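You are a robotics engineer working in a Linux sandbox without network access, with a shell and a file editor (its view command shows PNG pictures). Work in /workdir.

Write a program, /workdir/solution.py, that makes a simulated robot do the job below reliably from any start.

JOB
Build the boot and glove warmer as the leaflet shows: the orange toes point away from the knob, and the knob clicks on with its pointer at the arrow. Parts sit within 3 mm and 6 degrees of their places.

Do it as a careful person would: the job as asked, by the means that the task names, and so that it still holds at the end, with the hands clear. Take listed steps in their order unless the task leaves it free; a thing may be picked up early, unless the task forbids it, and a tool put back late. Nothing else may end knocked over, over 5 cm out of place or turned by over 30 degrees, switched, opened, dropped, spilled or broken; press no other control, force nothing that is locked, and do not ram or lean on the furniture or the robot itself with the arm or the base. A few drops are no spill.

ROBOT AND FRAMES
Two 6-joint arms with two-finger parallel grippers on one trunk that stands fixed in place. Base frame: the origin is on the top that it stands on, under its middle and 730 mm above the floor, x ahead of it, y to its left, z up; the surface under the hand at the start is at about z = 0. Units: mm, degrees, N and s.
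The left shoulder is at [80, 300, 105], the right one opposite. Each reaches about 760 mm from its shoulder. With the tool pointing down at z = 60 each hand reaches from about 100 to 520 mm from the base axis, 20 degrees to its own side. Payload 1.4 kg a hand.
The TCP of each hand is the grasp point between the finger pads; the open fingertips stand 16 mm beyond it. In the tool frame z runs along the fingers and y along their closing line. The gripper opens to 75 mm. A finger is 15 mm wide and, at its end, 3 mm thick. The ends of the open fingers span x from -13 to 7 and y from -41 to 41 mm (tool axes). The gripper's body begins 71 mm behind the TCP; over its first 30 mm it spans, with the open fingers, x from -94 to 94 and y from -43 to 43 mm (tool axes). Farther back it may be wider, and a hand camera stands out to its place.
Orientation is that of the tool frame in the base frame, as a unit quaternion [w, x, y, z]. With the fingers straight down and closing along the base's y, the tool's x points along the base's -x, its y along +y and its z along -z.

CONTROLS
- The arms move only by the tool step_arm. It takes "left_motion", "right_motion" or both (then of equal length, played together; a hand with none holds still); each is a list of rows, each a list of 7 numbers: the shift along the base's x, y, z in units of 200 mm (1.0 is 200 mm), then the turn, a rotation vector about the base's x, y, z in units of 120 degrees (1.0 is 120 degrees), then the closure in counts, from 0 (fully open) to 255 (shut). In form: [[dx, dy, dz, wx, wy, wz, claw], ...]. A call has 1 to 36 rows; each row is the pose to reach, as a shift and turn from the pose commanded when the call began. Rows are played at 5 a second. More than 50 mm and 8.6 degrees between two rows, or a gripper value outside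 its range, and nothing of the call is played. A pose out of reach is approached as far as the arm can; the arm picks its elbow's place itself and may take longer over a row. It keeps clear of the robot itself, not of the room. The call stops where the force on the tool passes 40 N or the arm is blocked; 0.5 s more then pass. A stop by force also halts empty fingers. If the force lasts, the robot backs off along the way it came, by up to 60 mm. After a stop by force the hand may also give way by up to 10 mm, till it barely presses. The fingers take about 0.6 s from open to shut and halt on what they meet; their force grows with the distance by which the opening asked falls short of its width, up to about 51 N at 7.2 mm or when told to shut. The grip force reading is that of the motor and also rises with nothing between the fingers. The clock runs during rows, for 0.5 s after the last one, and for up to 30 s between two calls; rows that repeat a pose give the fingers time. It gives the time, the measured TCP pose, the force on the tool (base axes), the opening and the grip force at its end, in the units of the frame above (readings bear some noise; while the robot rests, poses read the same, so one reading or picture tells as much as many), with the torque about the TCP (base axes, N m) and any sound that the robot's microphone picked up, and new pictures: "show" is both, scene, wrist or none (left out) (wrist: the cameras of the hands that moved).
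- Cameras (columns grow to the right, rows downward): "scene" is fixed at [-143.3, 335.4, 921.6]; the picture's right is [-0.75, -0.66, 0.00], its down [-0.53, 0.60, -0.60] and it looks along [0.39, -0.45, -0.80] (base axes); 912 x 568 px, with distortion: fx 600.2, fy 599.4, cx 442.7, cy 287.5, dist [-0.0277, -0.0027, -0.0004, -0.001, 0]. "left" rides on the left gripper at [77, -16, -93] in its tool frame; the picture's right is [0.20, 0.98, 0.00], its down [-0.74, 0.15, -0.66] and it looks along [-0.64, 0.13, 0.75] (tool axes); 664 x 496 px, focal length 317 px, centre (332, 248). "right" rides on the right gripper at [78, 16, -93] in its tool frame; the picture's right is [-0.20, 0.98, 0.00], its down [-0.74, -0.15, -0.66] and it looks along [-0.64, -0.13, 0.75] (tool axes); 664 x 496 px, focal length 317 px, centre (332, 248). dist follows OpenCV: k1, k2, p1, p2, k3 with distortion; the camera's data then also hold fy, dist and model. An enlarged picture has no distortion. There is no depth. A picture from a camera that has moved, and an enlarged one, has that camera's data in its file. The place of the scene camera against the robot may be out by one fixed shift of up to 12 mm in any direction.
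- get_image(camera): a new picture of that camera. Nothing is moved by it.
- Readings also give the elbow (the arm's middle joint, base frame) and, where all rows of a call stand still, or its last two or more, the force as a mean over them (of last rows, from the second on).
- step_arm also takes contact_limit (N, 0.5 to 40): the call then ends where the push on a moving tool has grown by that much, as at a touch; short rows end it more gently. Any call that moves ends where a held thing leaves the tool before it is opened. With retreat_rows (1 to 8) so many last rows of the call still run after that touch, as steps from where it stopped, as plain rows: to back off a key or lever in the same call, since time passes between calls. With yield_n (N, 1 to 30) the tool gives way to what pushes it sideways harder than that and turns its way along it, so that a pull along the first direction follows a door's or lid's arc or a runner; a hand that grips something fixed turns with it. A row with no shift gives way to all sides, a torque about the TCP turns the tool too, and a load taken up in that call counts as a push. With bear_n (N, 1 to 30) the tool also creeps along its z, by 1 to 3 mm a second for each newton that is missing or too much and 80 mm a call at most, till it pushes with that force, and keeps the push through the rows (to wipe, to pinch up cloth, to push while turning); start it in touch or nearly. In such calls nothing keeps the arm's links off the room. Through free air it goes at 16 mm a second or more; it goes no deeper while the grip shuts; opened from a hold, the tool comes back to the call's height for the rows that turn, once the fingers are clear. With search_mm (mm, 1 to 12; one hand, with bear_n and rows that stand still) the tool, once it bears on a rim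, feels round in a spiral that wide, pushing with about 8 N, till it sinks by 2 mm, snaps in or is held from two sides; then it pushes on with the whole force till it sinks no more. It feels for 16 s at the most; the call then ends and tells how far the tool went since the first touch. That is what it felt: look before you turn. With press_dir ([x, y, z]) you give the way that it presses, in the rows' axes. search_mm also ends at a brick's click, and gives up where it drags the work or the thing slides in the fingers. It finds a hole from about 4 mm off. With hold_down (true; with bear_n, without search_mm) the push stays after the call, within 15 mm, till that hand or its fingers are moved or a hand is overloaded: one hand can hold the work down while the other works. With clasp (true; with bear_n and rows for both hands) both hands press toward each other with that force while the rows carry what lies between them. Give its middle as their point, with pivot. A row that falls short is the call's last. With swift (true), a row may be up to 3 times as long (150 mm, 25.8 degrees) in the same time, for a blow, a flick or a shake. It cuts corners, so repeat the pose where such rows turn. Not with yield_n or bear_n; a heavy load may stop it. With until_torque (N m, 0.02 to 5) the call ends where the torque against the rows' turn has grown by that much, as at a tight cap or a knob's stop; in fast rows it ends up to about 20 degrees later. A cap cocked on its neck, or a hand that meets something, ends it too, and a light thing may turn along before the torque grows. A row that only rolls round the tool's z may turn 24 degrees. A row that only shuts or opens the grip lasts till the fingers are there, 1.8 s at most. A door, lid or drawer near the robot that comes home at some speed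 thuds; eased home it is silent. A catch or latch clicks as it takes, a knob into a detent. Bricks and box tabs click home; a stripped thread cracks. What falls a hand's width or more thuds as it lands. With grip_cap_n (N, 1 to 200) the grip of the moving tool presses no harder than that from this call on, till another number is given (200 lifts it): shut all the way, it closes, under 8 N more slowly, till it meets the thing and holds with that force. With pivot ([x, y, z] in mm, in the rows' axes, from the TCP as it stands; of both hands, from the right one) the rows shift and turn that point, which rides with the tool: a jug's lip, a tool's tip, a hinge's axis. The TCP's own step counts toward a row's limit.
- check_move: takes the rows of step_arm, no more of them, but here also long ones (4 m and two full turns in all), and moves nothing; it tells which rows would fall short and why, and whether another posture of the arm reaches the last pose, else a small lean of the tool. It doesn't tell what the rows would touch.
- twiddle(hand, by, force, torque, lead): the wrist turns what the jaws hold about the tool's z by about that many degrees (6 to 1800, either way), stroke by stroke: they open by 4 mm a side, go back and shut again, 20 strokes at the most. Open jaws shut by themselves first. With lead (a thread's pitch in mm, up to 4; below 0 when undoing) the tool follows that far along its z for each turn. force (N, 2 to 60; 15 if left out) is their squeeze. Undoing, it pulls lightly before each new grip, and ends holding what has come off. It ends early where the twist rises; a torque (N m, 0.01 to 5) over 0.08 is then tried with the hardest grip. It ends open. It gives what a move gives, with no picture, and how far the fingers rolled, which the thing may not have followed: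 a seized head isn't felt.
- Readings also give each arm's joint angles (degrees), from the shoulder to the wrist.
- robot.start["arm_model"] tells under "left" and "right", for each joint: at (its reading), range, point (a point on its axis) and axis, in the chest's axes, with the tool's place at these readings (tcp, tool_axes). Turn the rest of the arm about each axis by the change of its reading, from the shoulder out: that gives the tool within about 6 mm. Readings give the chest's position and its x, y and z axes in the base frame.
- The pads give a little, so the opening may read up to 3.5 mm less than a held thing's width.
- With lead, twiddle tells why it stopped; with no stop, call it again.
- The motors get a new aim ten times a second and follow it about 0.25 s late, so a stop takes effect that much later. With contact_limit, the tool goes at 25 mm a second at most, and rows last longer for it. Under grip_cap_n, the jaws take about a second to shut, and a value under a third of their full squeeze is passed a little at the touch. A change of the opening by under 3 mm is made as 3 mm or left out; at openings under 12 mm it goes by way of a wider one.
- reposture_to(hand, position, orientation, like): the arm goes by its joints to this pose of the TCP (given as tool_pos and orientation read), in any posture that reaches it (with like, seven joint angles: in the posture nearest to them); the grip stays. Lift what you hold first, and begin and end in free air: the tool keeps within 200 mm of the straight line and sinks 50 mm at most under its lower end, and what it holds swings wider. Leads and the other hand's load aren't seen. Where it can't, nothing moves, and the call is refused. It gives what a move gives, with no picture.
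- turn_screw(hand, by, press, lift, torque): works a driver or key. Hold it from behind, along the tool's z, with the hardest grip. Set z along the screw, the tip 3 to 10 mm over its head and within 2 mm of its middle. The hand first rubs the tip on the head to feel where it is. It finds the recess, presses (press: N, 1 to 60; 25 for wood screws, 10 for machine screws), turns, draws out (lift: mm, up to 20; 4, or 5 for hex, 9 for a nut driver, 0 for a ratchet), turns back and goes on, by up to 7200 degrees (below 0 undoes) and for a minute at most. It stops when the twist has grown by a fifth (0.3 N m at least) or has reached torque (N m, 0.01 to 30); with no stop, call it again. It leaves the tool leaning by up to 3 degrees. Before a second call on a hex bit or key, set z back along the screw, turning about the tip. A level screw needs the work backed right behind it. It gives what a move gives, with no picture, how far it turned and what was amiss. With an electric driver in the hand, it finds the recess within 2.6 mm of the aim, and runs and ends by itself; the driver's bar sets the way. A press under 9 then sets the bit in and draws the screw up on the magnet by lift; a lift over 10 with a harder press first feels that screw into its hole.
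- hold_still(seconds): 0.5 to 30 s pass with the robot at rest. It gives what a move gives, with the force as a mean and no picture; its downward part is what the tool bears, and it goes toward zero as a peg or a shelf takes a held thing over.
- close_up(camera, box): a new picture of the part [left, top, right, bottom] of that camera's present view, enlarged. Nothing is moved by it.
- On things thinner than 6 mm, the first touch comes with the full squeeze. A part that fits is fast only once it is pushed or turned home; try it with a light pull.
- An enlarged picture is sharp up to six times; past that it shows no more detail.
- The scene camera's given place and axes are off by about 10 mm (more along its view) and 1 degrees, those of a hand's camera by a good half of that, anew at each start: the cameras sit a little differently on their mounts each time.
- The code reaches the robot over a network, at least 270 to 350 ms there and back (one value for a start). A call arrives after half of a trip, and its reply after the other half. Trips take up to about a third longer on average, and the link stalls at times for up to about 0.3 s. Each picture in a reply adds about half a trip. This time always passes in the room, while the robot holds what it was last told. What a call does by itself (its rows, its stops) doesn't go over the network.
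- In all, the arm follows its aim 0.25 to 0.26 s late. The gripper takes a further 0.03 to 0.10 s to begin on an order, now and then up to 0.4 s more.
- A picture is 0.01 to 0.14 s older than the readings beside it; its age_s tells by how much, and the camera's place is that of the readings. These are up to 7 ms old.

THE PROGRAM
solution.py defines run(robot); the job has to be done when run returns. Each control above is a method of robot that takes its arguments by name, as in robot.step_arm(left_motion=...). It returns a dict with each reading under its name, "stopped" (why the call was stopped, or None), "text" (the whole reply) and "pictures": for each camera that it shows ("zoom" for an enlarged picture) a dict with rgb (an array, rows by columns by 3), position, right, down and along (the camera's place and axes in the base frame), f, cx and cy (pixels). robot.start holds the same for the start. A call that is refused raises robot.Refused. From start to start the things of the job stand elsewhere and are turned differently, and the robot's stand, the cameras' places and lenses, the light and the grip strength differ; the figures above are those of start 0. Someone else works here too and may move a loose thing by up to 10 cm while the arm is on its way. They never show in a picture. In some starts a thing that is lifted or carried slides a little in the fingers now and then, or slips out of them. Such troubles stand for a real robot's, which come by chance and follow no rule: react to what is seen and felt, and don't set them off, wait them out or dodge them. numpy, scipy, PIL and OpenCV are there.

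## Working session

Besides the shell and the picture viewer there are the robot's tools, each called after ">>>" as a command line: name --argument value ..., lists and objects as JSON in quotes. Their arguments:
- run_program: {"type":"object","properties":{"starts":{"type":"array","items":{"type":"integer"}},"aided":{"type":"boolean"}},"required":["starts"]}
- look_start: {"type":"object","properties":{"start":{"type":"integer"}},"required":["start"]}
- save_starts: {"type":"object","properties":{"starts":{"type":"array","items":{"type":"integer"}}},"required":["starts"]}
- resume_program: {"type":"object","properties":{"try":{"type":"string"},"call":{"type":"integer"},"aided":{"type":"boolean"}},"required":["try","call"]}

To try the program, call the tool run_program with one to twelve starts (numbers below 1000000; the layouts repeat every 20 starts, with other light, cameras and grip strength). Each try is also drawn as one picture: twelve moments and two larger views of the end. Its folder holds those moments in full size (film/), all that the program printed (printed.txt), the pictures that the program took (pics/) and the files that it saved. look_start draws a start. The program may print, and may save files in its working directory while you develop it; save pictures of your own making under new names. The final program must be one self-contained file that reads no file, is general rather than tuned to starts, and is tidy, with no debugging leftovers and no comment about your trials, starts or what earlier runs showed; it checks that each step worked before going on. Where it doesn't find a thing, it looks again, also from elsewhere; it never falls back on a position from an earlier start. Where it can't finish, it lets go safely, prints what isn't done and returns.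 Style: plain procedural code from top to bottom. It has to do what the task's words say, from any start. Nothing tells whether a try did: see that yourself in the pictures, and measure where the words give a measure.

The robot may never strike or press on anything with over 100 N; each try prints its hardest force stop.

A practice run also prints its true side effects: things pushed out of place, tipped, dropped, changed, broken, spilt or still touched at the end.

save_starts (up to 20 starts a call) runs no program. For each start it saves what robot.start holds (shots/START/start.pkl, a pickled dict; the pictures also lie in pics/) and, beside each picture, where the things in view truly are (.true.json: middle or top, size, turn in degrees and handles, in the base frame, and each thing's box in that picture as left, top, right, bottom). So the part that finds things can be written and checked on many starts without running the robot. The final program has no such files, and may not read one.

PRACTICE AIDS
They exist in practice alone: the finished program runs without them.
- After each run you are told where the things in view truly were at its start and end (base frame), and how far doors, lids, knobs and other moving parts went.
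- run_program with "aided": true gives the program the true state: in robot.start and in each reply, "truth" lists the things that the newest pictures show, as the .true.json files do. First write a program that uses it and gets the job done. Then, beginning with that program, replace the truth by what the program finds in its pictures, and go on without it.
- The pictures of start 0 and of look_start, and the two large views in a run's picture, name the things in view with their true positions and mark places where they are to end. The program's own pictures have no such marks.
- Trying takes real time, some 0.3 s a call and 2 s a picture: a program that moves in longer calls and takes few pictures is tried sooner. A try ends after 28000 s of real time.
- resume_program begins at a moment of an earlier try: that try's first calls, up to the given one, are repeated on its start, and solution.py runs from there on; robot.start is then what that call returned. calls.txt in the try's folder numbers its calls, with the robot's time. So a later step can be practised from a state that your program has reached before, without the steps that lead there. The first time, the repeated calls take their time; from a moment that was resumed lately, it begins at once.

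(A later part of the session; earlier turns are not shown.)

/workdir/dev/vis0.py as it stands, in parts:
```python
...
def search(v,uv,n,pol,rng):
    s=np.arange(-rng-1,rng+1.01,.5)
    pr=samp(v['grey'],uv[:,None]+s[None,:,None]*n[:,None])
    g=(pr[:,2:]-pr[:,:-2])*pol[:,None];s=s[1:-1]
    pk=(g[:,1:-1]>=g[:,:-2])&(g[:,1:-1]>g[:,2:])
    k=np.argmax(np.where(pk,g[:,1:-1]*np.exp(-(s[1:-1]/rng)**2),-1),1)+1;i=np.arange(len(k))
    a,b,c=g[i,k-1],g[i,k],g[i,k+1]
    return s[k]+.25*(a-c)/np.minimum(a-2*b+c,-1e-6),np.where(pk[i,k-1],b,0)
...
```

>>> run_program --starts '[40,41,42,43]' --aided true

```text
start 40: the program ran to its end; ended at 10752 s after 4084 calls; force stops 0; side effects: none; picture: runs/010_start40/film.png
truly, at the start (base frame, mm): short tube middle [159.0, 9.0, 44.0], turned 46.0 degrees; short tube middle [425.0, -105.0, 44.0], turned -100.0 degrees; short tube middle [232.0, -528.0, 44.0], turned -67.0 degrees; short tube middle [267.0, -423.0, 44.0], turned -81.0 degrees; long tube middle [149.0, 214.0, 59.0], turned -169.0 degrees; boot nozzle middle [40.0, 112.0, 28.0], turned -9.0 degrees; glove nozzle middle [228.0, 117.0, 32.0], turned -14.0 degrees; long tube middle [472.0, -568.0, 59.0], turned 45.0 degrees; boot nozzle middle [146.0, -458.0, 28.0], turned -113.0 degrees; glove nozzle middle [415.0, -452.0, 32.0], turned -16.0 degrees; air filter middle [312.0, 27.0, 36.0], turned 5.0 degrees; timer knob middle [385.0, -527.0, 9.0], turned -1.0 degrees; work glove box middle [400.0, 395.0, 40.0], turned -92.0 degrees; snow boot box middle [400.0, -795.0, 60.0], turned -88.0 degrees; filter rest middle [312.0, 27.0, 9.0], turned 5.0 degrees; flower pot middle [680.0, 420.0, 60.0], turned -90.0 degrees
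truly, at the end (base frame, mm): short tube middle [297.0, -255.0, 104.0], turned -13.0 degrees; short tube middle [425.0, -105.0, 44.0], turned -100.0 degrees; short tube middle [304.0, -488.0, 21.0], turned 101.0 degrees; short tube middle [265.0, -413.0, 44.0], turned -65.0 degrees; long tube middle [149.0, 214.0, 59.0], turned -169.0 degrees; boot nozzle middle [40.0, 112.0, 28.0], turned -9.0 degrees; glove nozzle middle [228.0, 117.0, 32.0], turned -14.0 degrees; long tube middle [472.0, -568.0, 59.0], turned 45.0 degrees; glove nozzle middle [415.0, -452.0, 32.0], turned -16.0 degrees; air filter middle [251.0, -200.0, 51.0], turned 90.0 degrees; timer knob middle [209.0, -200.0, 69.0], turned -90.0 degrees; warmer base middle [255.0, -200.0, 39.0], turned -90.0 degrees
short tube: the short tube slipped out of the fingers
short tube: not found: short tube
short tube: not found: short tube
short tube: the right arm has no clear way
short tube: not found: short tube
short tube: not found: short tube
short tube: not found: short tube
short tube: not found: short tube
short tube: not found: short tube
short tube: not found: short tube
short tube: not found: short tube
short tube: not found: short tube
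short tube: not found: short tube
short tube: not found: short tube
short tube: not found: short tube
short tube: not found: short tube
short tube: not found: short tube
short tube: not found: short tube
short tube: not found: short tube
short tube: the right arm has no clear way
short tube: not found: short tube
short tube: not found: short tube
short tube: not found: short tube
short tube: not found: short tube
short tube: not found: short tube
short tube: not found: short tube
short tube: not found: short tube
short tube: not found: short tube
short tube: not found: short tube
short tube: not found: short tube
short tube: not found: short tube
short tube: not found: short tube
short tube: not found: short tube
short tube: not found: short tube
short tube: not found: short tube
short tube: not found: short tube
short tube: not found: short tube
most recent call last):
  File "solution.py", line 1786, in run
    _run(robot)
    ~~~~^^^^^^^
  File "solution.py", line 1625, in run
    install(job, kind)
    ~~~~~~~^^^^^^^^^^^
  File "solution.py", line 1606, in install
    raise Trouble(f'a {kind} could not be fitted')
<run_path>.Trouble: a short tube could not be fitted

done ['filter', 'knob', 'short tube'] calls 4084 looks 1466 real 7899 s cpu 501

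start 41: the program ran to its end; ended at 1003 s after 592 calls; force stops 0; side effects: bd long0 is still touched; picture: runs/010_start41/film.png
truly, at the start (base frame, mm): short tube middle [390.0, 13.0, 44.0], turned 14.0 degrees; short tube middle [419.0, -163.0, 44.0], turned -103.0 degrees; short tube middle [459.0, -415.0, 44.0], turned 51.0 degrees; short tube middle [361.0, -311.0, 44.0], turned 15.0 degrees; long tube middle [282.0, 190.0, 59.0], turned -126.0 degrees; boot nozzle middle [451.0, 161.0, 28.0], turned -128.0 degrees; glove nozzle middle [130.0, 47.0, 32.0], turned 7.0 degrees; long tube middle [195.0, -308.0, 59.0], turned 138.0 degrees; boot nozzle middle [328.0, -470.0, 28.0], turned -29.0 degrees; glove nozzle middle [81.0, -77.0, 32.0], turned -53.0 degrees; air filter middle [254.0, 78.0, 36.0], turned 3.0 degrees; timer knob middle [266.0, -325.0, 9.0], turned 132.0 degrees; work glove box middle [400.0, 495.0, 40.0], turned -92.0 degrees; warmer base middle [255.0, -100.0, 39.0], turned -90.0 degrees; filter rest middle [254.0, 78.0, 9.0], turned 3.0 degrees; leaflet middle [617.0, -109.0, 133.0], turned -89.0 degrees
truly, at the end (base frame, mm): short tube middle [219.0, -197.0, 104.0], turned 1.0 degrees; short tube middle [300.0, -43.0, 106.0], turned -128.0 degrees; short tube middle [219.0, -3.0, 104.0], turned 125.0 degrees; short tube middle [298.0, -155.0, 104.0], turned 46.0 degrees; long tube middle [309.0, -35.0, 191.0], turned -150.0 degrees; boot nozzle middle [451.0, 161.0, 28.0], turned -128.0 degrees; glove nozzle middle [219.0, -3.0, 162.0], turned -9.0 degrees; long tube middle [195.0, -308.0, 59.0], turned 138.0 degrees; boot nozzle middle [377.0, -428.0, 28.0], turned -35.0 degrees; glove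 nozzle middle [220.0, -196.0, 162.0], turned 166.0 degrees; air filter middle [252.0, -100.0, 51.0], turned -90.0 degrees; timer knob middle [209.0, -100.0, 69.0], turned -92.0 degrees; warmer base middle [255.0, -100.0, 39.0], turned -90.0 degrees; filter rest middle [254.0, 78.0, 9.0], turned 3.0 degrees; leaflet middle [617.0, -109.0, 133.0], turned -89.0 degrees
knob: not found: boot nozzle
long tube: a pose is out of the right arm's reach
long tube: there is no place to put the long tube
long tube: there is no place to put the long tube
long tube: there is no place to put the long tube
long tube: there is no place to put the long tube
long tube: there is no place to put the long tube
long tube: there is no place to put the long tube
long tube: there is no place to put the long tube
long tube: there is no place to put the long tube
long tube: there is no place to put the long tube
long tube: there is no place to put the long tube
long tube: there is no place to put the long tube
long tube: there is no place to put the long tube
long tube: there is no place to put the long tube
long tube: there is no place to put the long tube
long tube: there is no place to put the long tube
long tube: there is no place to put the long tube
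long tube: there is no place to put the long tube
long tube: there is no place to put the long tube
(most recent call last):
  File "solution.py", line 1786, in run
    _run(robot)
    ~~~~^^^^^^^
  File "solution.py", line 1625, in run
    install(job, kind)
    ~~~~~~~^^^^^^^^^^^
  File "solution.py", line 1606, in install
    raise Trouble(f'a {kind} could not be fitted')
<run_path>.Trouble: a long tube could not be fitted

done ['filter', 'knob', 'short tube', 'short tube', 'short tube', 'short tube', 'glove nozzle', 'glove nozzle'] calls 592 looks 138 real 2124 s cpu 78

start 42: the program ran to its end; ended at 803 s after 473 calls; force stops 0; side effects: bd long0 is still touched; picture: runs/010_start42/film.png
truly, at the start (base frame, mm): short tube middle [404.0, 294.0, 44.0], turned 81.0 degrees; short tube middle [217.0, 679.0, 44.0], turned -66.0 degrees; short tube middle [411.0, -25.0, 44.0], turned -18.0 degrees; short tube middle [149.0, 16.0, 44.0], turned 116.0 degrees; long tube middle [403.0, 390.0, 59.0], turned 35.0 degrees; boot nozzle middle [245.0, 513.0, 28.0], turned 69.0 degrees; glove nozzle middle [137.0, 764.0, 32.0], turned 75.0 degrees; long tube middle [294.0, 54.0, 59.0], turned 125.0 degrees; boot nozzle middle [313.0, -113.0, 28.0], turned 89.0 degrees; glove nozzle middle [399.0, 142.0, 32.0], turned 47.0 degrees; air filter middle [82.0, 436.0, 36.0], turned 11.0 degrees; timer knob middle [175.0, 99.0, 9.0], turned 175.0 degrees; warmer base middle [255.0, 300.0, 39.0], turned -90.0 degrees; leaflet middle [587.0, 265.0, 133.0], turned -81.0 degrees; snow boot box middle [401.0, -295.0, 60.0], turned -88.0 degrees; filter rest middle [82.0, 436.0, 9.0], turned 11.0 degrees
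truly, at the end (base frame, mm): short tube middle [219.0, 397.0, 104.0], turned -10.0 degrees; short tube middle [297.0, 245.0, 104.0], turned -158.0 degrees; short tube middle [220.0, 203.0, 104.0], turned 27.0 degrees; short tube middle [299.0, 356.0, 105.0], turned -155.0 degrees; long tube middle [309.0, 359.0, 191.0], turned 90.0 degrees; boot nozzle middle [245.0, 513.0, 28.0], turned 69.0 degrees; glove nozzle middle [219.0, 203.0, 162.0], turned -31.0 degrees; long tube middle [298.0, 245.0, 189.0], turned 150.0 degrees; boot nozzle middle [313.0, -113.0, 28.0], turned 89.0 degrees; glove nozzle middle [220.0, 397.0, 162.0], turned 77.0 degrees; timer knob middle [209.0, 300.0, 69.0], turned -90.0 degrees; warmer base middle [255.0, 300.0, 39.0], turned -90.0 degrees; filter rest middle [82.0, 436.0, 9.0], turned 11.0 degrees; leaflet middle [587.0, 265.0, 133.0], turned -81.0 degrees
long tube: a pose is out of the left arm's reach
long tube: there is no place to put the long tube
long tube: there is no place to put the long tube
long tube: there is no place to put the long tube
long tube: there is no place to put the long tube
long tube: there is no place to put the long tube
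long tube: there is no place to put the long tube
long tube: there is no place to put the long tube
long tube: there is no place to put the long tube
long tube: there is no place to put the long tube
long tube: there is no place to put the long tube
long tube: there is no place to put the long tube
long tube: there is no place to put the long tube
long tube: there is no place to put the long tube
long tube: there is no place to put the long tube
long tube: there is no place to put the long tube
long tube: there is no place to put the long tube
(most recent call last):
  File "solution.py", line 1786, in run
    _run(robot)
    ~~~~^^^^^^^
  File "solution.py", line 1625, in run
    install(job, kind)
    ~~~~~~~^^^^^^^^^^^
  File "solution.py", line 1606, in install
    raise Trouble(f'a {kind} could not be fitted')
<run_path>.Trouble: a long tube could not be fitted

done ['filter', 'knob', 'short tube', 'short tube', 'short tube', 'short tube', 'glove nozzle', 'glove nozzle', 'long tube'] calls 473 looks 115 real 1746 s cpu 78

start 43: the program ran to its end; ended at 647 s after 380 calls; force stops 0; side effects: bd long0 is still touched; picture: runs/010_start43/film.png
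truly, at the start (base frame, mm): short tube middle [350.0, -448.0, 44.0], turned -160.0 degrees; short tube middle [342.0, -280.0, 44.0], turned -111.0 degrees; short tube middle [340.0, -535.0, 44.0], turned 26.0 degrees; short tube middle [119.0, -566.0, 44.0], turned 6.0 degrees; long tube middle [367.0, -127.0, 59.0], turned -10.0 degrees; boot nozzle middle [35.0, -106.0, 28.0], turned -148.0 degrees; glove nozzle middle [93.0, -22.0, 32.0], turned 91.0 degrees; long tube middle [191.0, -708.0, 59.0], turned -167.0 degrees; boot nozzle middle [103.0, -759.0, 28.0], turned -2.0 degrees; glove nozzle middle [242.0, -554.0, 32.0], turned -132.0 degrees; air filter middle [275.0, -151.0, 36.0], turned -1.0 degrees; timer knob middle [281.0, -669.0, 9.0], turned 72.0 degrees; work glove box middle [350.0, 245.0, 40.0], turned -92.0 degrees; leaflet middle [545.0, -276.0, 133.0], turned -91.0 degrees; warmer base middle [205.0, -350.0, 39.0], turned -90.0 degrees; filter rest middle [275.0, -151.0, 9.0], turned -1.0 degrees
truly, at the end (base frame, mm): short tube middle [169.0, -253.0, 104.0], turned -114.0 degrees; short tube middle [247.0, -295.0, 104.0], turned -110.0 degrees; short tube middle [169.0, -447.0, 104.0], turned -4.0 degrees; short tube middle [249.0, -406.0, 105.0], turned 30.0 degrees; long tube middle [257.0, -411.0, 191.0], turned -75.0 degrees; boot nozzle middle [35.0, -106.0, 28.0], turned -148.0 degrees; glove nozzle middle [169.0, -253.0, 162.0], turned 179.0 degrees; long tube middle [191.0, -708.0, 59.0], turned -167.0 degrees; boot nozzle middle [103.0, -759.0, 28.0], turned -2.0 degrees; glove nozzle middle [169.0, -447.0, 162.0], turned 137.0 degrees; air filter middle [202.0, -351.0, 52.0], turned -90.0 degrees; timer knob middle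 [159.0, -350.0, 69.0], turned -92.0 degrees; warmer base middle [205.0, -350.0, 39.0], turned -90.0 degrees; filter rest middle [275.0, -151.0, 9.0], turned -1.0 degrees; leaflet middle [545.0, -276.0, 133.0], turned -91.0 degrees
long tube: a pose is out of the right arm's reach
long tube: there is no place to put the long tube
long tube: there is no place to put the long tube
long tube: there is no place to put the long tube
long tube: there is no place to put the long tube
long tube: there is no place to put the long tube
long tube: there is no place to put the long tube
long tube: there is no place to put the long tube
long tube: there is no place to put the long tube
long tube: there is no place to put the long tube
long tube: there is no place to put the long tube
long tube: there is no place to put the long tube
long tube: there is no place to put the long tube
long tube: there is no place to put the long tube
long tube: there is no place to put the long tube
long tube: there is no place to put the long tube
long tube: there is no place to put the long tube
long tube: there is no place to put the long tube
long tube: there is no place to put the long tube
(most recent call last):
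  File "solution.py", line 1786, in run
    _run(robot)
    ~~~~^^^^^^^
  File "solution.py", line 1625, in run
    install(job, kind)
    ~~~~~~~^^^^^^^^^^^
  File "solution.py", line 1606, in install
    raise Trouble(f'a {kind} could not be fitted')
<run_path>.Trouble: a long tube could not be fitted

done ['filter', 'knob', 'short tube', 'short tube', 'short tube', 'short tube', 'glove nozzle', 'glove nozzle'] calls 380 looks 94 real 1382 s cpu 69
```

```bash
cd /workdir; cat > tmp/sum.py <<'EOF'
import sys,re,glob
# compact summary of traces: sum.py run-prefix
for f in sorted(glob.glob(f'runs/{sys.argv[1]}*/trace.txt')):
    print('==',f);L=open(f).read().split('\n');cur='';n=0;la=0
    for l in L:
        if l.startswith(('PICK','SET_DOWN','TROUBLE','done')) or l.startswith('PUSH_HOME'):
            if la: cur+=' look_at*%d'%la;la=0
            if l.startswith('PUSH'): cur+=' |PUSH '+l.split()[1];continue
            if cur: print(cur);n+=1
            cur=re.sub(r'\s+',' ',l)[:75]
            if n>45: break
        elif l.startswith('LOOK_AT'): la+=1
        elif 'bear_n' in l and ' part ' in l:
            z=float(re.search(r'part \[(.*?)\]',l).group(1).split()[2]);cur+=' %s%s:%.1f'%('S' if 'search' in l else '',re.search(r'bear_n=(\d+)',l).group(1),z)+('♪' if 'sound' in l.lower() or 'click' in l else '')
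        elif l.startswith('SEATED'): cur+=' => '+re.sub(r'\s+',' ',re.sub(r'est-true.*?true','T',l[l.index('[') if 'None' not in l else 7:]))
    print(cur)
EOF
python3 tmp/sum.py 010_start4[123] | cut -c1-330 | grep -v "no place to put"
```

```text
== runs/010_start41/trace.txt
PICK c28 filter left at [250.7 80.5 93.7] tilt 18 |PUSH c41 8:51.9 16:27.9 28:17.8 1:19.2 => [-0. -0. 0.3 0.7 0.1 0.6] 1.00/29 T [251.0, -100.0, 52.0] yaw -90.0 tilt 1
PICK c64 knob right at [ 268.2 -324.6 758. ] tilt 0 look_at*40
TROUBLE c174 not found: boot nozzle look_at*4 |PUSH c181 8:62.1 16:60.4 28:58.7 1:60.6 => [ 0.5 -0.2 2.3 0.2 0.7 -2.7] 1.00/27 T [209.0, -100.0, 69.0] yaw -92.0 tilt 0
PICK c207 short tube right at [ 364. -308.1 -0. ] tilt 6 |PUSH c220 8:60.0 16:60.0 28:57.8 1:60.3 => [ 0.7 0.6 0.5 -0. 0.1 -3.6] 0.86/77 T [297.0, -155.0, 104.0] yaw 46.0 tilt 0
PICK c240 short tube right at [ 464.5 -412.4 0. ] tilt 12 |PUSH c253 8:60.4 16:59.3 28:57.4 1:60.4 => [ 0.4 -0.3 0.1 -0.1 0.1 0.1] 0.87/80 T [219.0, -3.0, 104.0] yaw 126.0 tilt 0
PICK c275 short tube right at [389.8 17. 0. ] tilt 12 |PUSH c290 8:60.6 16:59.8 28:56.6 1:60.4 => [ 0.4 -0.1 0.4 -0.5 -0.1 0. ] 0.81/73 T [219.0, -197.0, 104.0] yaw 0.0 tilt 0
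PICK c310 short tube right at [ 420.8 -159.2 0.1] tilt 12 |PUSH c323 8:60.5 16:59.7 28:58.9 1:60.0 => [ 0. 0.9 0. -0.3 0.2 -1.8] 0.85/80 T [297.0, -45.0, 104.0] yaw -131.0 tilt 0
PICK c342 glove nozzle left at [127.3 46.7 -0. ] tilt 24 |PUSH c358 8:130.1 16:130.0 28:124.1 1:129.2 => [-0.3 -0. 0.5 -0.1 -0.7 -0.1] 0.72/43 T [219.0, -3.0, 162.0] yaw -9.0 tilt 0
PICK c376 glove nozzle right at [ 79.8 -77.3 -0.2] tilt 24 |PUSH c393 8:130.9 16:128.3 28:125.5 1:131.3 8:131.4 16:128.9 28:125.8 1:130.6 8:131.5 16:129.1 28:126.5 1:130.4 8:136.5 16:136.8 28:136.8 1:136.7 8:135.5 16:135.9 28:135.9 1:135.7 8:134.6 16:134.7 28:134.8 1:134.7 |PUSH c491 8:129.4 16:128.4 28:125.0 1:129.4 => [-0.3 -0
PICK c508 long tube right at [278.4 194.3 0.1] tilt 30 |PUSH c521 8:131.5 16:130.3 28:126.0 1:131.0 8:131.5 16:129.8 28:125.3 1:130.1 8:135.4 16:132.5 28:127.6 1:131.9 8:151.5 16:138.5 16:130.9 28:126.5 1:130.7
TROUBLE c592 a pose is out of the right arm's reach
done ['filter', 'knob', 'short tube', 'short tube', 'short tube', 'short tu
== runs/010_start42/trace.txt
 look_at*2
PICK c33 filter left at [ 82.6 434.8 100.9] tilt 0 |PUSH c44 8:51.4 16:28.8 28:16.5 1:19.9 => [ 0.3 0.1 -1.3 0.8 0.3 0.1] 1.00/37 T [251.0, 300.0, 51.0] yaw -90.0 tilt 1
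PICK c63 knob left at [175.6 96.9 445.2] tilt 18 |PUSH c78 8:61.5 16:58.8 28:56.5 1:60.4 => [-0.1 0.3 1.5 -0.1 -0. -0.1] 1.00/28 T [209.0, 300.0, 69.0] yaw -90.0 tilt 0
PICK c95 short tube left at [149.8 13.7 0. ] tilt 6 |PUSH c107 8:61.0 16:60.5 28:58.6 1:61.0 8:61.5 16:60.5 28:57.9 1:61.7 8:61.2 16:60.9 28:57.4 1:61.6 8:61.3 16:61.0 28:57.1 1:61.4 8:61.2 16:60.9 28:56.9 1:61.2 => [ 0.3 -0.6 0.8 0.3 0. -0.6] 0.89/84 T [297.0, 355.0, 104.0] yaw -151.0 tilt 0
PICK c187 short tube left at [217.6 683.4 -0.2] tilt 12 |PUSH c198 8:60.5 16:59.6 28:56.0 1:60.6 => [ 0.3 0.7 -0.1 -0.4 0.1 -3.5] 0.81/73 T [297.0, 245.0, 104.0] yaw -155.0 tilt 0
PICK c222 short tube right at [414.1 -27.5 -0.1] tilt 30 |PUSH c237 8:60.2 16:59.5 28:57.1 1:58.5 => [ 0.8 -0.4 0.1 -0.3 0.7 3.7] 0.88/83 T [219.0, 203.0, 104.0] yaw 28.0 tilt 0
PICK c262 short tube left at [405. 295.1 0.1] tilt 18 |PUSH c277 8:60.4 16:59.7 28:56.0 1:60.1 => [-0.9 0.2 0. 0. 0.1 -3.8] 0.86/80 T [219.0, 397.0, 104.0] yaw -9.0 tilt 0
PICK c300 glove nozzle left at [135.2 766.3 0. ] tilt 30 |PUSH c312 8:130.4 16:128.2 28:125.4 1:129.4 8:129.9 16:127.7 28:127.7 1:128.7 => [ 0.3 -0.4 0.6 0.6 -0.8 -0. ] 0.82/51 T [219.0, 203.0, 162.0] yaw -32.0 tilt 0
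PICK c349 glove nozzle left at [400.7 141.2 0.1] tilt 24 |PUSH c361 8:130.4 16:128.2 28:124.9 1:130.5 => [-0.3 0.2 1. -0.5 -0.6 0. ] 0.88/63 T [219.0, 397.0, 162.0] yaw 77.0 tilt 0
PICK c379 long tube left at [295.6 51.9 0.5] tilt 30 |PUSH c390 8:130.5 16:127.2 28:126.3 1:130.2 => [-0.1 0.1 0.3 0.3 0.3 -0.3] 0.88/111 T [297.0, 245.0, 189.0] yaw 150.0 tilt 0
PICK c407 long tube left at [404.1 389.6 -0. ] tilt 30 |PUSH c420 8:131.0 16:127.9 28:127.1 1:131.5 8:131.6 16:127.9 28:127.2 1:128.1 8:138.0 16:137.2 28:129.4 1:129.7
TROUBLE c473 a pose is out of the left arm's reach
done ['filter', 'knob', 'short tube', 'short tube', 'short tube', 'short tu
== runs/010_start43/trace.txt
 look_at*1
PICK c31 filter right at [ 278.7 -154.2 89.1] tilt 12 |PUSH c42 8:55.8 16:43.4 28:18.8 1:20.9 => [ 0.4 -0. -1.2 1.5 -0. -0.3] 0.97/32 T [201.0, -350.0, 52.0] yaw -90.0 tilt 2
PICK c62 knob right at [ 281.3 -674.1 704.4] tilt 18 |PUSH c74 8:61.3 16:60.4 28:57.9 1:60.0 => [-0. 0.4 1. -0.2 -0.2 -2.3] 1.00/27 T [159.0, -350.0, 69.0] yaw -92.0 tilt 0
PICK c94 short tube right at [ 120.3 -568.6 -0. ] tilt 12 |PUSH c105 8:59.9 16:59.3 28:56.6 1:60.2 => [ 0.7 -0.4 0.4 -0.2 -0.3 2. ] 0.94/85 T [247.0, -405.0, 104.0] yaw 52.0 tilt 0
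PICK c122 short tube right at [ 344.4 -282.9 0. ] tilt 12 |PUSH c133 8:60.3 16:59.9 28:57.3 1:60.7 => [ 0.6 -0.2 0.1 0. -0.2 1.1] 0.95/87 T [247.0, -295.0, 104.0] yaw -111.0 tilt 0
PICK c152 short tube right at [ 342.1 -539.4 0. ] tilt 6 |PUSH c165 8:60.2 16:60.5 28:56.7 1:60.5 => [ 0.5 0.2 -0.1 -0. -0.1 -0.4] 0.97/85 T [169.0, -447.0, 104.0] yaw -4.0 tilt 0
PICK c184 short tube right at [ 351.5 -452.1 -0.2] tilt 18 |PUSH c196 8:60.7 16:59.9 28:57.2 1:59.4 => [ 0.2 0.2 0.2 -0. -0.3 -0. ] 0.86/82 T [169.0, -253.0, 104.0] yaw -115.0 tilt 0
PICK c218 glove nozzle right at [ 243.4 -557.7 0. ] tilt 30 |PUSH c233 8:130.5 16:128.9 28:125.4 1:128.8 8:129.9 16:128.6 28:128.8 1:129.4 => [ 0.4 -0.7 -0. 0. -0.3 0.5] 0.75/48 T [169.0, -447.0, 162.0] yaw 137.0 tilt 0
PICK c273 glove nozzle left at [ 94.1 -24.1 0. ] tilt 42 |PUSH c288 8:130.7 16:130.1 28:127.0 1:128.8 => [ 0.1 0.4 -0.9 0.7 1.3 0.6] 0.78/50 T [169.0, -253.0, 162.0] yaw 179.0 tilt 0
PICK c310 long tube right at [ 370.1 -130.7 0. ] tilt 30 |PUSH c325 8:130.5 16:127.7 28:127.0 1:128.9 8:130.9 16:127.8 28:126.9 1:127.2 8:129.8 16:128.0 28:127.7 1:127.9
TROUBLE c380 a pose is out of the right arm's reach
done ['filter', 'knob', 'short tube', 'short tube', 'short tube', 'short tu
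```

```bash
cd /workdir && awk '/^PICK c508/,0' runs/010_start41/trace.txt | grep -v "^   base" | cut -c1-215 | sed -n '12,42p'; echo; awk '/^PICK c95/,0' runs/010_start42/trace.txt | grep -v "^   base" | cut -c1-215 | sed -n '28,42p'; grep -i -m5 "click\|sound" runs/010_start42/trace.txt | cut -c1-300
```

```text
  c517 t889.4 r n1 [277.4 193.3  70.4]  F [ 0.3  0.5 -0.7] w 64.2   
 LOOK 125 0.2s seen ['bo', 'lo'] shares 0.71/46 0.95/142 play [ 0.01  0.06  0.03 -0.01 -0.08  0.02] unsure []
  c518 t892.0 r n5 [277.4 193.1  70.5]  F [-0.6  0.7 -0.3] w 40.4   
  c519 t893.5 r n3 [278.5 192.9 109.9] part [ 29.4 291.4  39.5] F [-3.4 -8.1 -3.9] w 40.4   
  c520 t894.5 r n1 [277.6 193.  110.5] part [ 28.6 291.5  40.1] F [-0.5 -3.2 -1. ] w 40.4   
 LOOK 126 0.2s seen ['bo'] shares 0.92/101 0.78/104 play [ 0.07 -0.09 -0.04  0.02  0.09 -0.03] unsure []
   held slip [-0.6  0.  -1.5  0.  -0.3  0. ] in base [ 28.7 291.8  42.3] axis [-0.7 -0.5] head -0.8 est-true [-4.6  3.   2.2] true [282.0, 190.0, 99.0] yaw -126.0 tilt 0
CHOOSE_GOAL c521 
  (0.0s)
PUSH_HOME c521 long tube [ 42.  55. 130.]
  c522 t896.7 r n2 [278.1 193.6 154.8] part [ 31.5 296.8  84.6] F [-1.7 -4.6 -3.2] w 40.4   
  c523 t899.2 r n8 [295.7 -41.8 292.8] part [ 42.5  56.4 222.4] F [1.9 2.  0.4] w 40.4   
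  c524 t900.4 r n2 [294.3 -44.  236. ] part [ 41.4  53.6 165.6] F [2.6 2.6 3.1] w 40.4   
  c525 t901.5 r n1 [294.6 -44.2 235.8] part [ 41.6  53.3 165.4] F [1.5 0.9 1. ] w 40.4   
 LOOK 127 0.3s seen ['ba', 'bo'] shares 0.94/103 0.80/63 0.94/47 play [-0.05  0.03  0.02  0.05 -0.07  0.08] unsure []
   held slip [-0.2  0.  -1.8 -0.  -0.6  0. ] in base [ 41.   53.  164.6] axis [-0.2  0. ] head -30.0 est-true [-2.1  1.   1.6] true [296.0, -46.0, 222.0] yaw -155.0 tilt 0
  c527 t903.5 r n1 [294.7 -42.8 225.7] part [ 41.1  54.7 155.3] F [1.4 0.7 0.7] w 40.4   
  c528 t904.5 r n1 [294.7 -42.8 225.7] part [ 41.2  54.7 155.3] F [0.9 1.2 0.2] w 40.4   
 LOOK 128 0.3s seen ['ba', 'bo'] shares 0.99/109 0.79/68 0.94/48 play [-0.1   0.01  0.01  0.01 -0.02  0.05] unsure []
   held slip [-0.3  0.1 -1.7 -0.  -0.5  0. ] in base [ 41.8  54.3 155.4] axis [-0.   0.2] head -30.1 est-true [-2.1  1.4  1.4] true [297.0, -45.0, 213.0] yaw -155.0 tilt 0
  c530 t906.7 r n2 [296.2 -42.2 221.8] part [ 42.5  55.5 151.4] F [1.6 1.1 1.8] w 40.4   
  c531 t908.0 r n1 [295.5 -42.6 220.9] part [ 42.1  55.  150.5] F [3.9 2.4 3.1] w 40.4   
  c532 t910.4 r n8 [294.8 -43.5 201.9] part [ 42.3  55.3 131.5] F [1.3 0.8 6.5] w 40.4 bear_n=8  
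  c533 t912.9 r n8 [295.6 -41.7 200.4] part [ 46.5  60.8 130.3] F [-2.2 -2.9 12.1] w 40.4 bear_n=16  
  c534 t915.3 r n8 [304.4 -33.2 195.2] part [ 60.5  74.1 126. ] F [-4.8 -5.7 19.8] w 39.9 bear_n=28  
  c535 t918.5 r n12 [309.7 -28.2 200.6] part [ 64.3  77.2 131. ] F [-1.5 -1.5  7.7] w 39.8 bear_n=1  
  c536 t919.6 r n1 [309.7 -28.2 200.6] part [ 64.3  77.2 131. ] F [-1.  -0.6  7.9] w 39.8   
 LOOK 129 0.3s seen ['bo'] shares 0.78/62 0.96/72 0.44/17 0.91/58 play [-0.1  -0.07 -0.07 -0.12  0.04  0.08] unsure []
   held slip [-2.8  0.1 -1.3  0.2 18.7 -0.1] in base [ 49.9  62.4 134.1] axis [6.7 6.9] head -30.6 est-true [-1.2  1.5  1.3] true [311.0, -30.0, 191.0] yaw -151.0 tilt 10
  c538 t922.4 r n5 [311.4 -27.2 204.6] part [ 48.3  60.1 137.1] F [ 1.   0.8 -2. ] w 39.8   
  c539 t923.5 r n1 [311.3 -27.2 204.6] part [ 48.2  60.1 137.1] F [ 1.1  0.1 -1.4] w 39.8   

  c114 t227.4 l n1 [293.7 354.1 133.3] part [41.4 54.7 85.1] F [0.1 0.2 0.2] w 40.2   
  c115 t228.4 l n1 [293.7 354.1 133.3] part [41.4 54.7 85.1] F [ 0.3  1.3 -0.6] w 40.2   
 LOOK 36 0.3s seen ['ba', 'bo', 'sh'] shares 0.80/70 0.93/356 0.75/143 0.92/86 0.00/0 1.00/13 play [-0.12 -0.06 -0.11  0.06  0.24  0.06] unsure []
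   held slip [-2.1  0.  -1.7 -0.1 -0.6 -0. ] in base [41.4 56.3 85. ] axis [-0.  -0.3] head 90.3 est-true [-0.4  0.9  1. ] true [296.0, 355.0, 128.0] yaw -153.0 tilt 0
  c117 t230.7 l n2 [295.7 354.1 130.4] part [43.5 54.8 82.3] F [0.5 0.7 0.4] w 40.2   
  c118 t231.7 l n1 [293.9 354.6 127.3] part [41.4 55.2 79.2] F [3.5 0.6 1.8] w 40.2   
  c119 t232.8 l n1 [294.1 354.2 127.7] part [41.5 54.8 79.6] F [-2.1 -0.4 -1.8] w 40.2   
  c120 t233.8 l n1 [294.3 353.7 128.5] part [41.8 54.4 80.5] F [-0.8  0.  -2.5] w 40.2   
  c121 t234.9 l n1 [294.9 354.4 129.8] part [42.6 55.1 81.8] F [-1.   0.5 -1. ] w 40.2   
  c122 t237.3 l n8 [295.4 355.3 109.1] part [43.3 56.2 61. ] F [2.  0.8 4.9] w 40.2 bear_n=8  
  c123 t239.9 l n8 [294.7 354.3 108.5] part [43.4 55.4 60.5] F [ 1.8  1.6 18.5] w 39.9 bear_n=16  
  c124 t242.3 l n8 [294.2 355.5 106.5] part [44.1 57.  58.6] F [-0.1 -0.7 25.5] w 39.9 bear_n=28  
  c125 t245.6 l n12 [295.9 355.7 109. ] part [44.9 57.1 61. ] F [-4.1  0.   4.1] w 39.9 bear_n=1  
  c126 t246.6 l n1 [295.9 355.7 108.9] part [44.9 57.1 60.9] F [-3.4 -0.6  4.4] w 39.9   
 LOOK 37 0.3s seen ['ba', 'bo', 'sh'] shares 0.80/53 0.92/315 0.83/141 0.94/78 0.00/0 play [ 0.04 -0.11 -0.13  0.16  0.22  0.05] unsure []
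```

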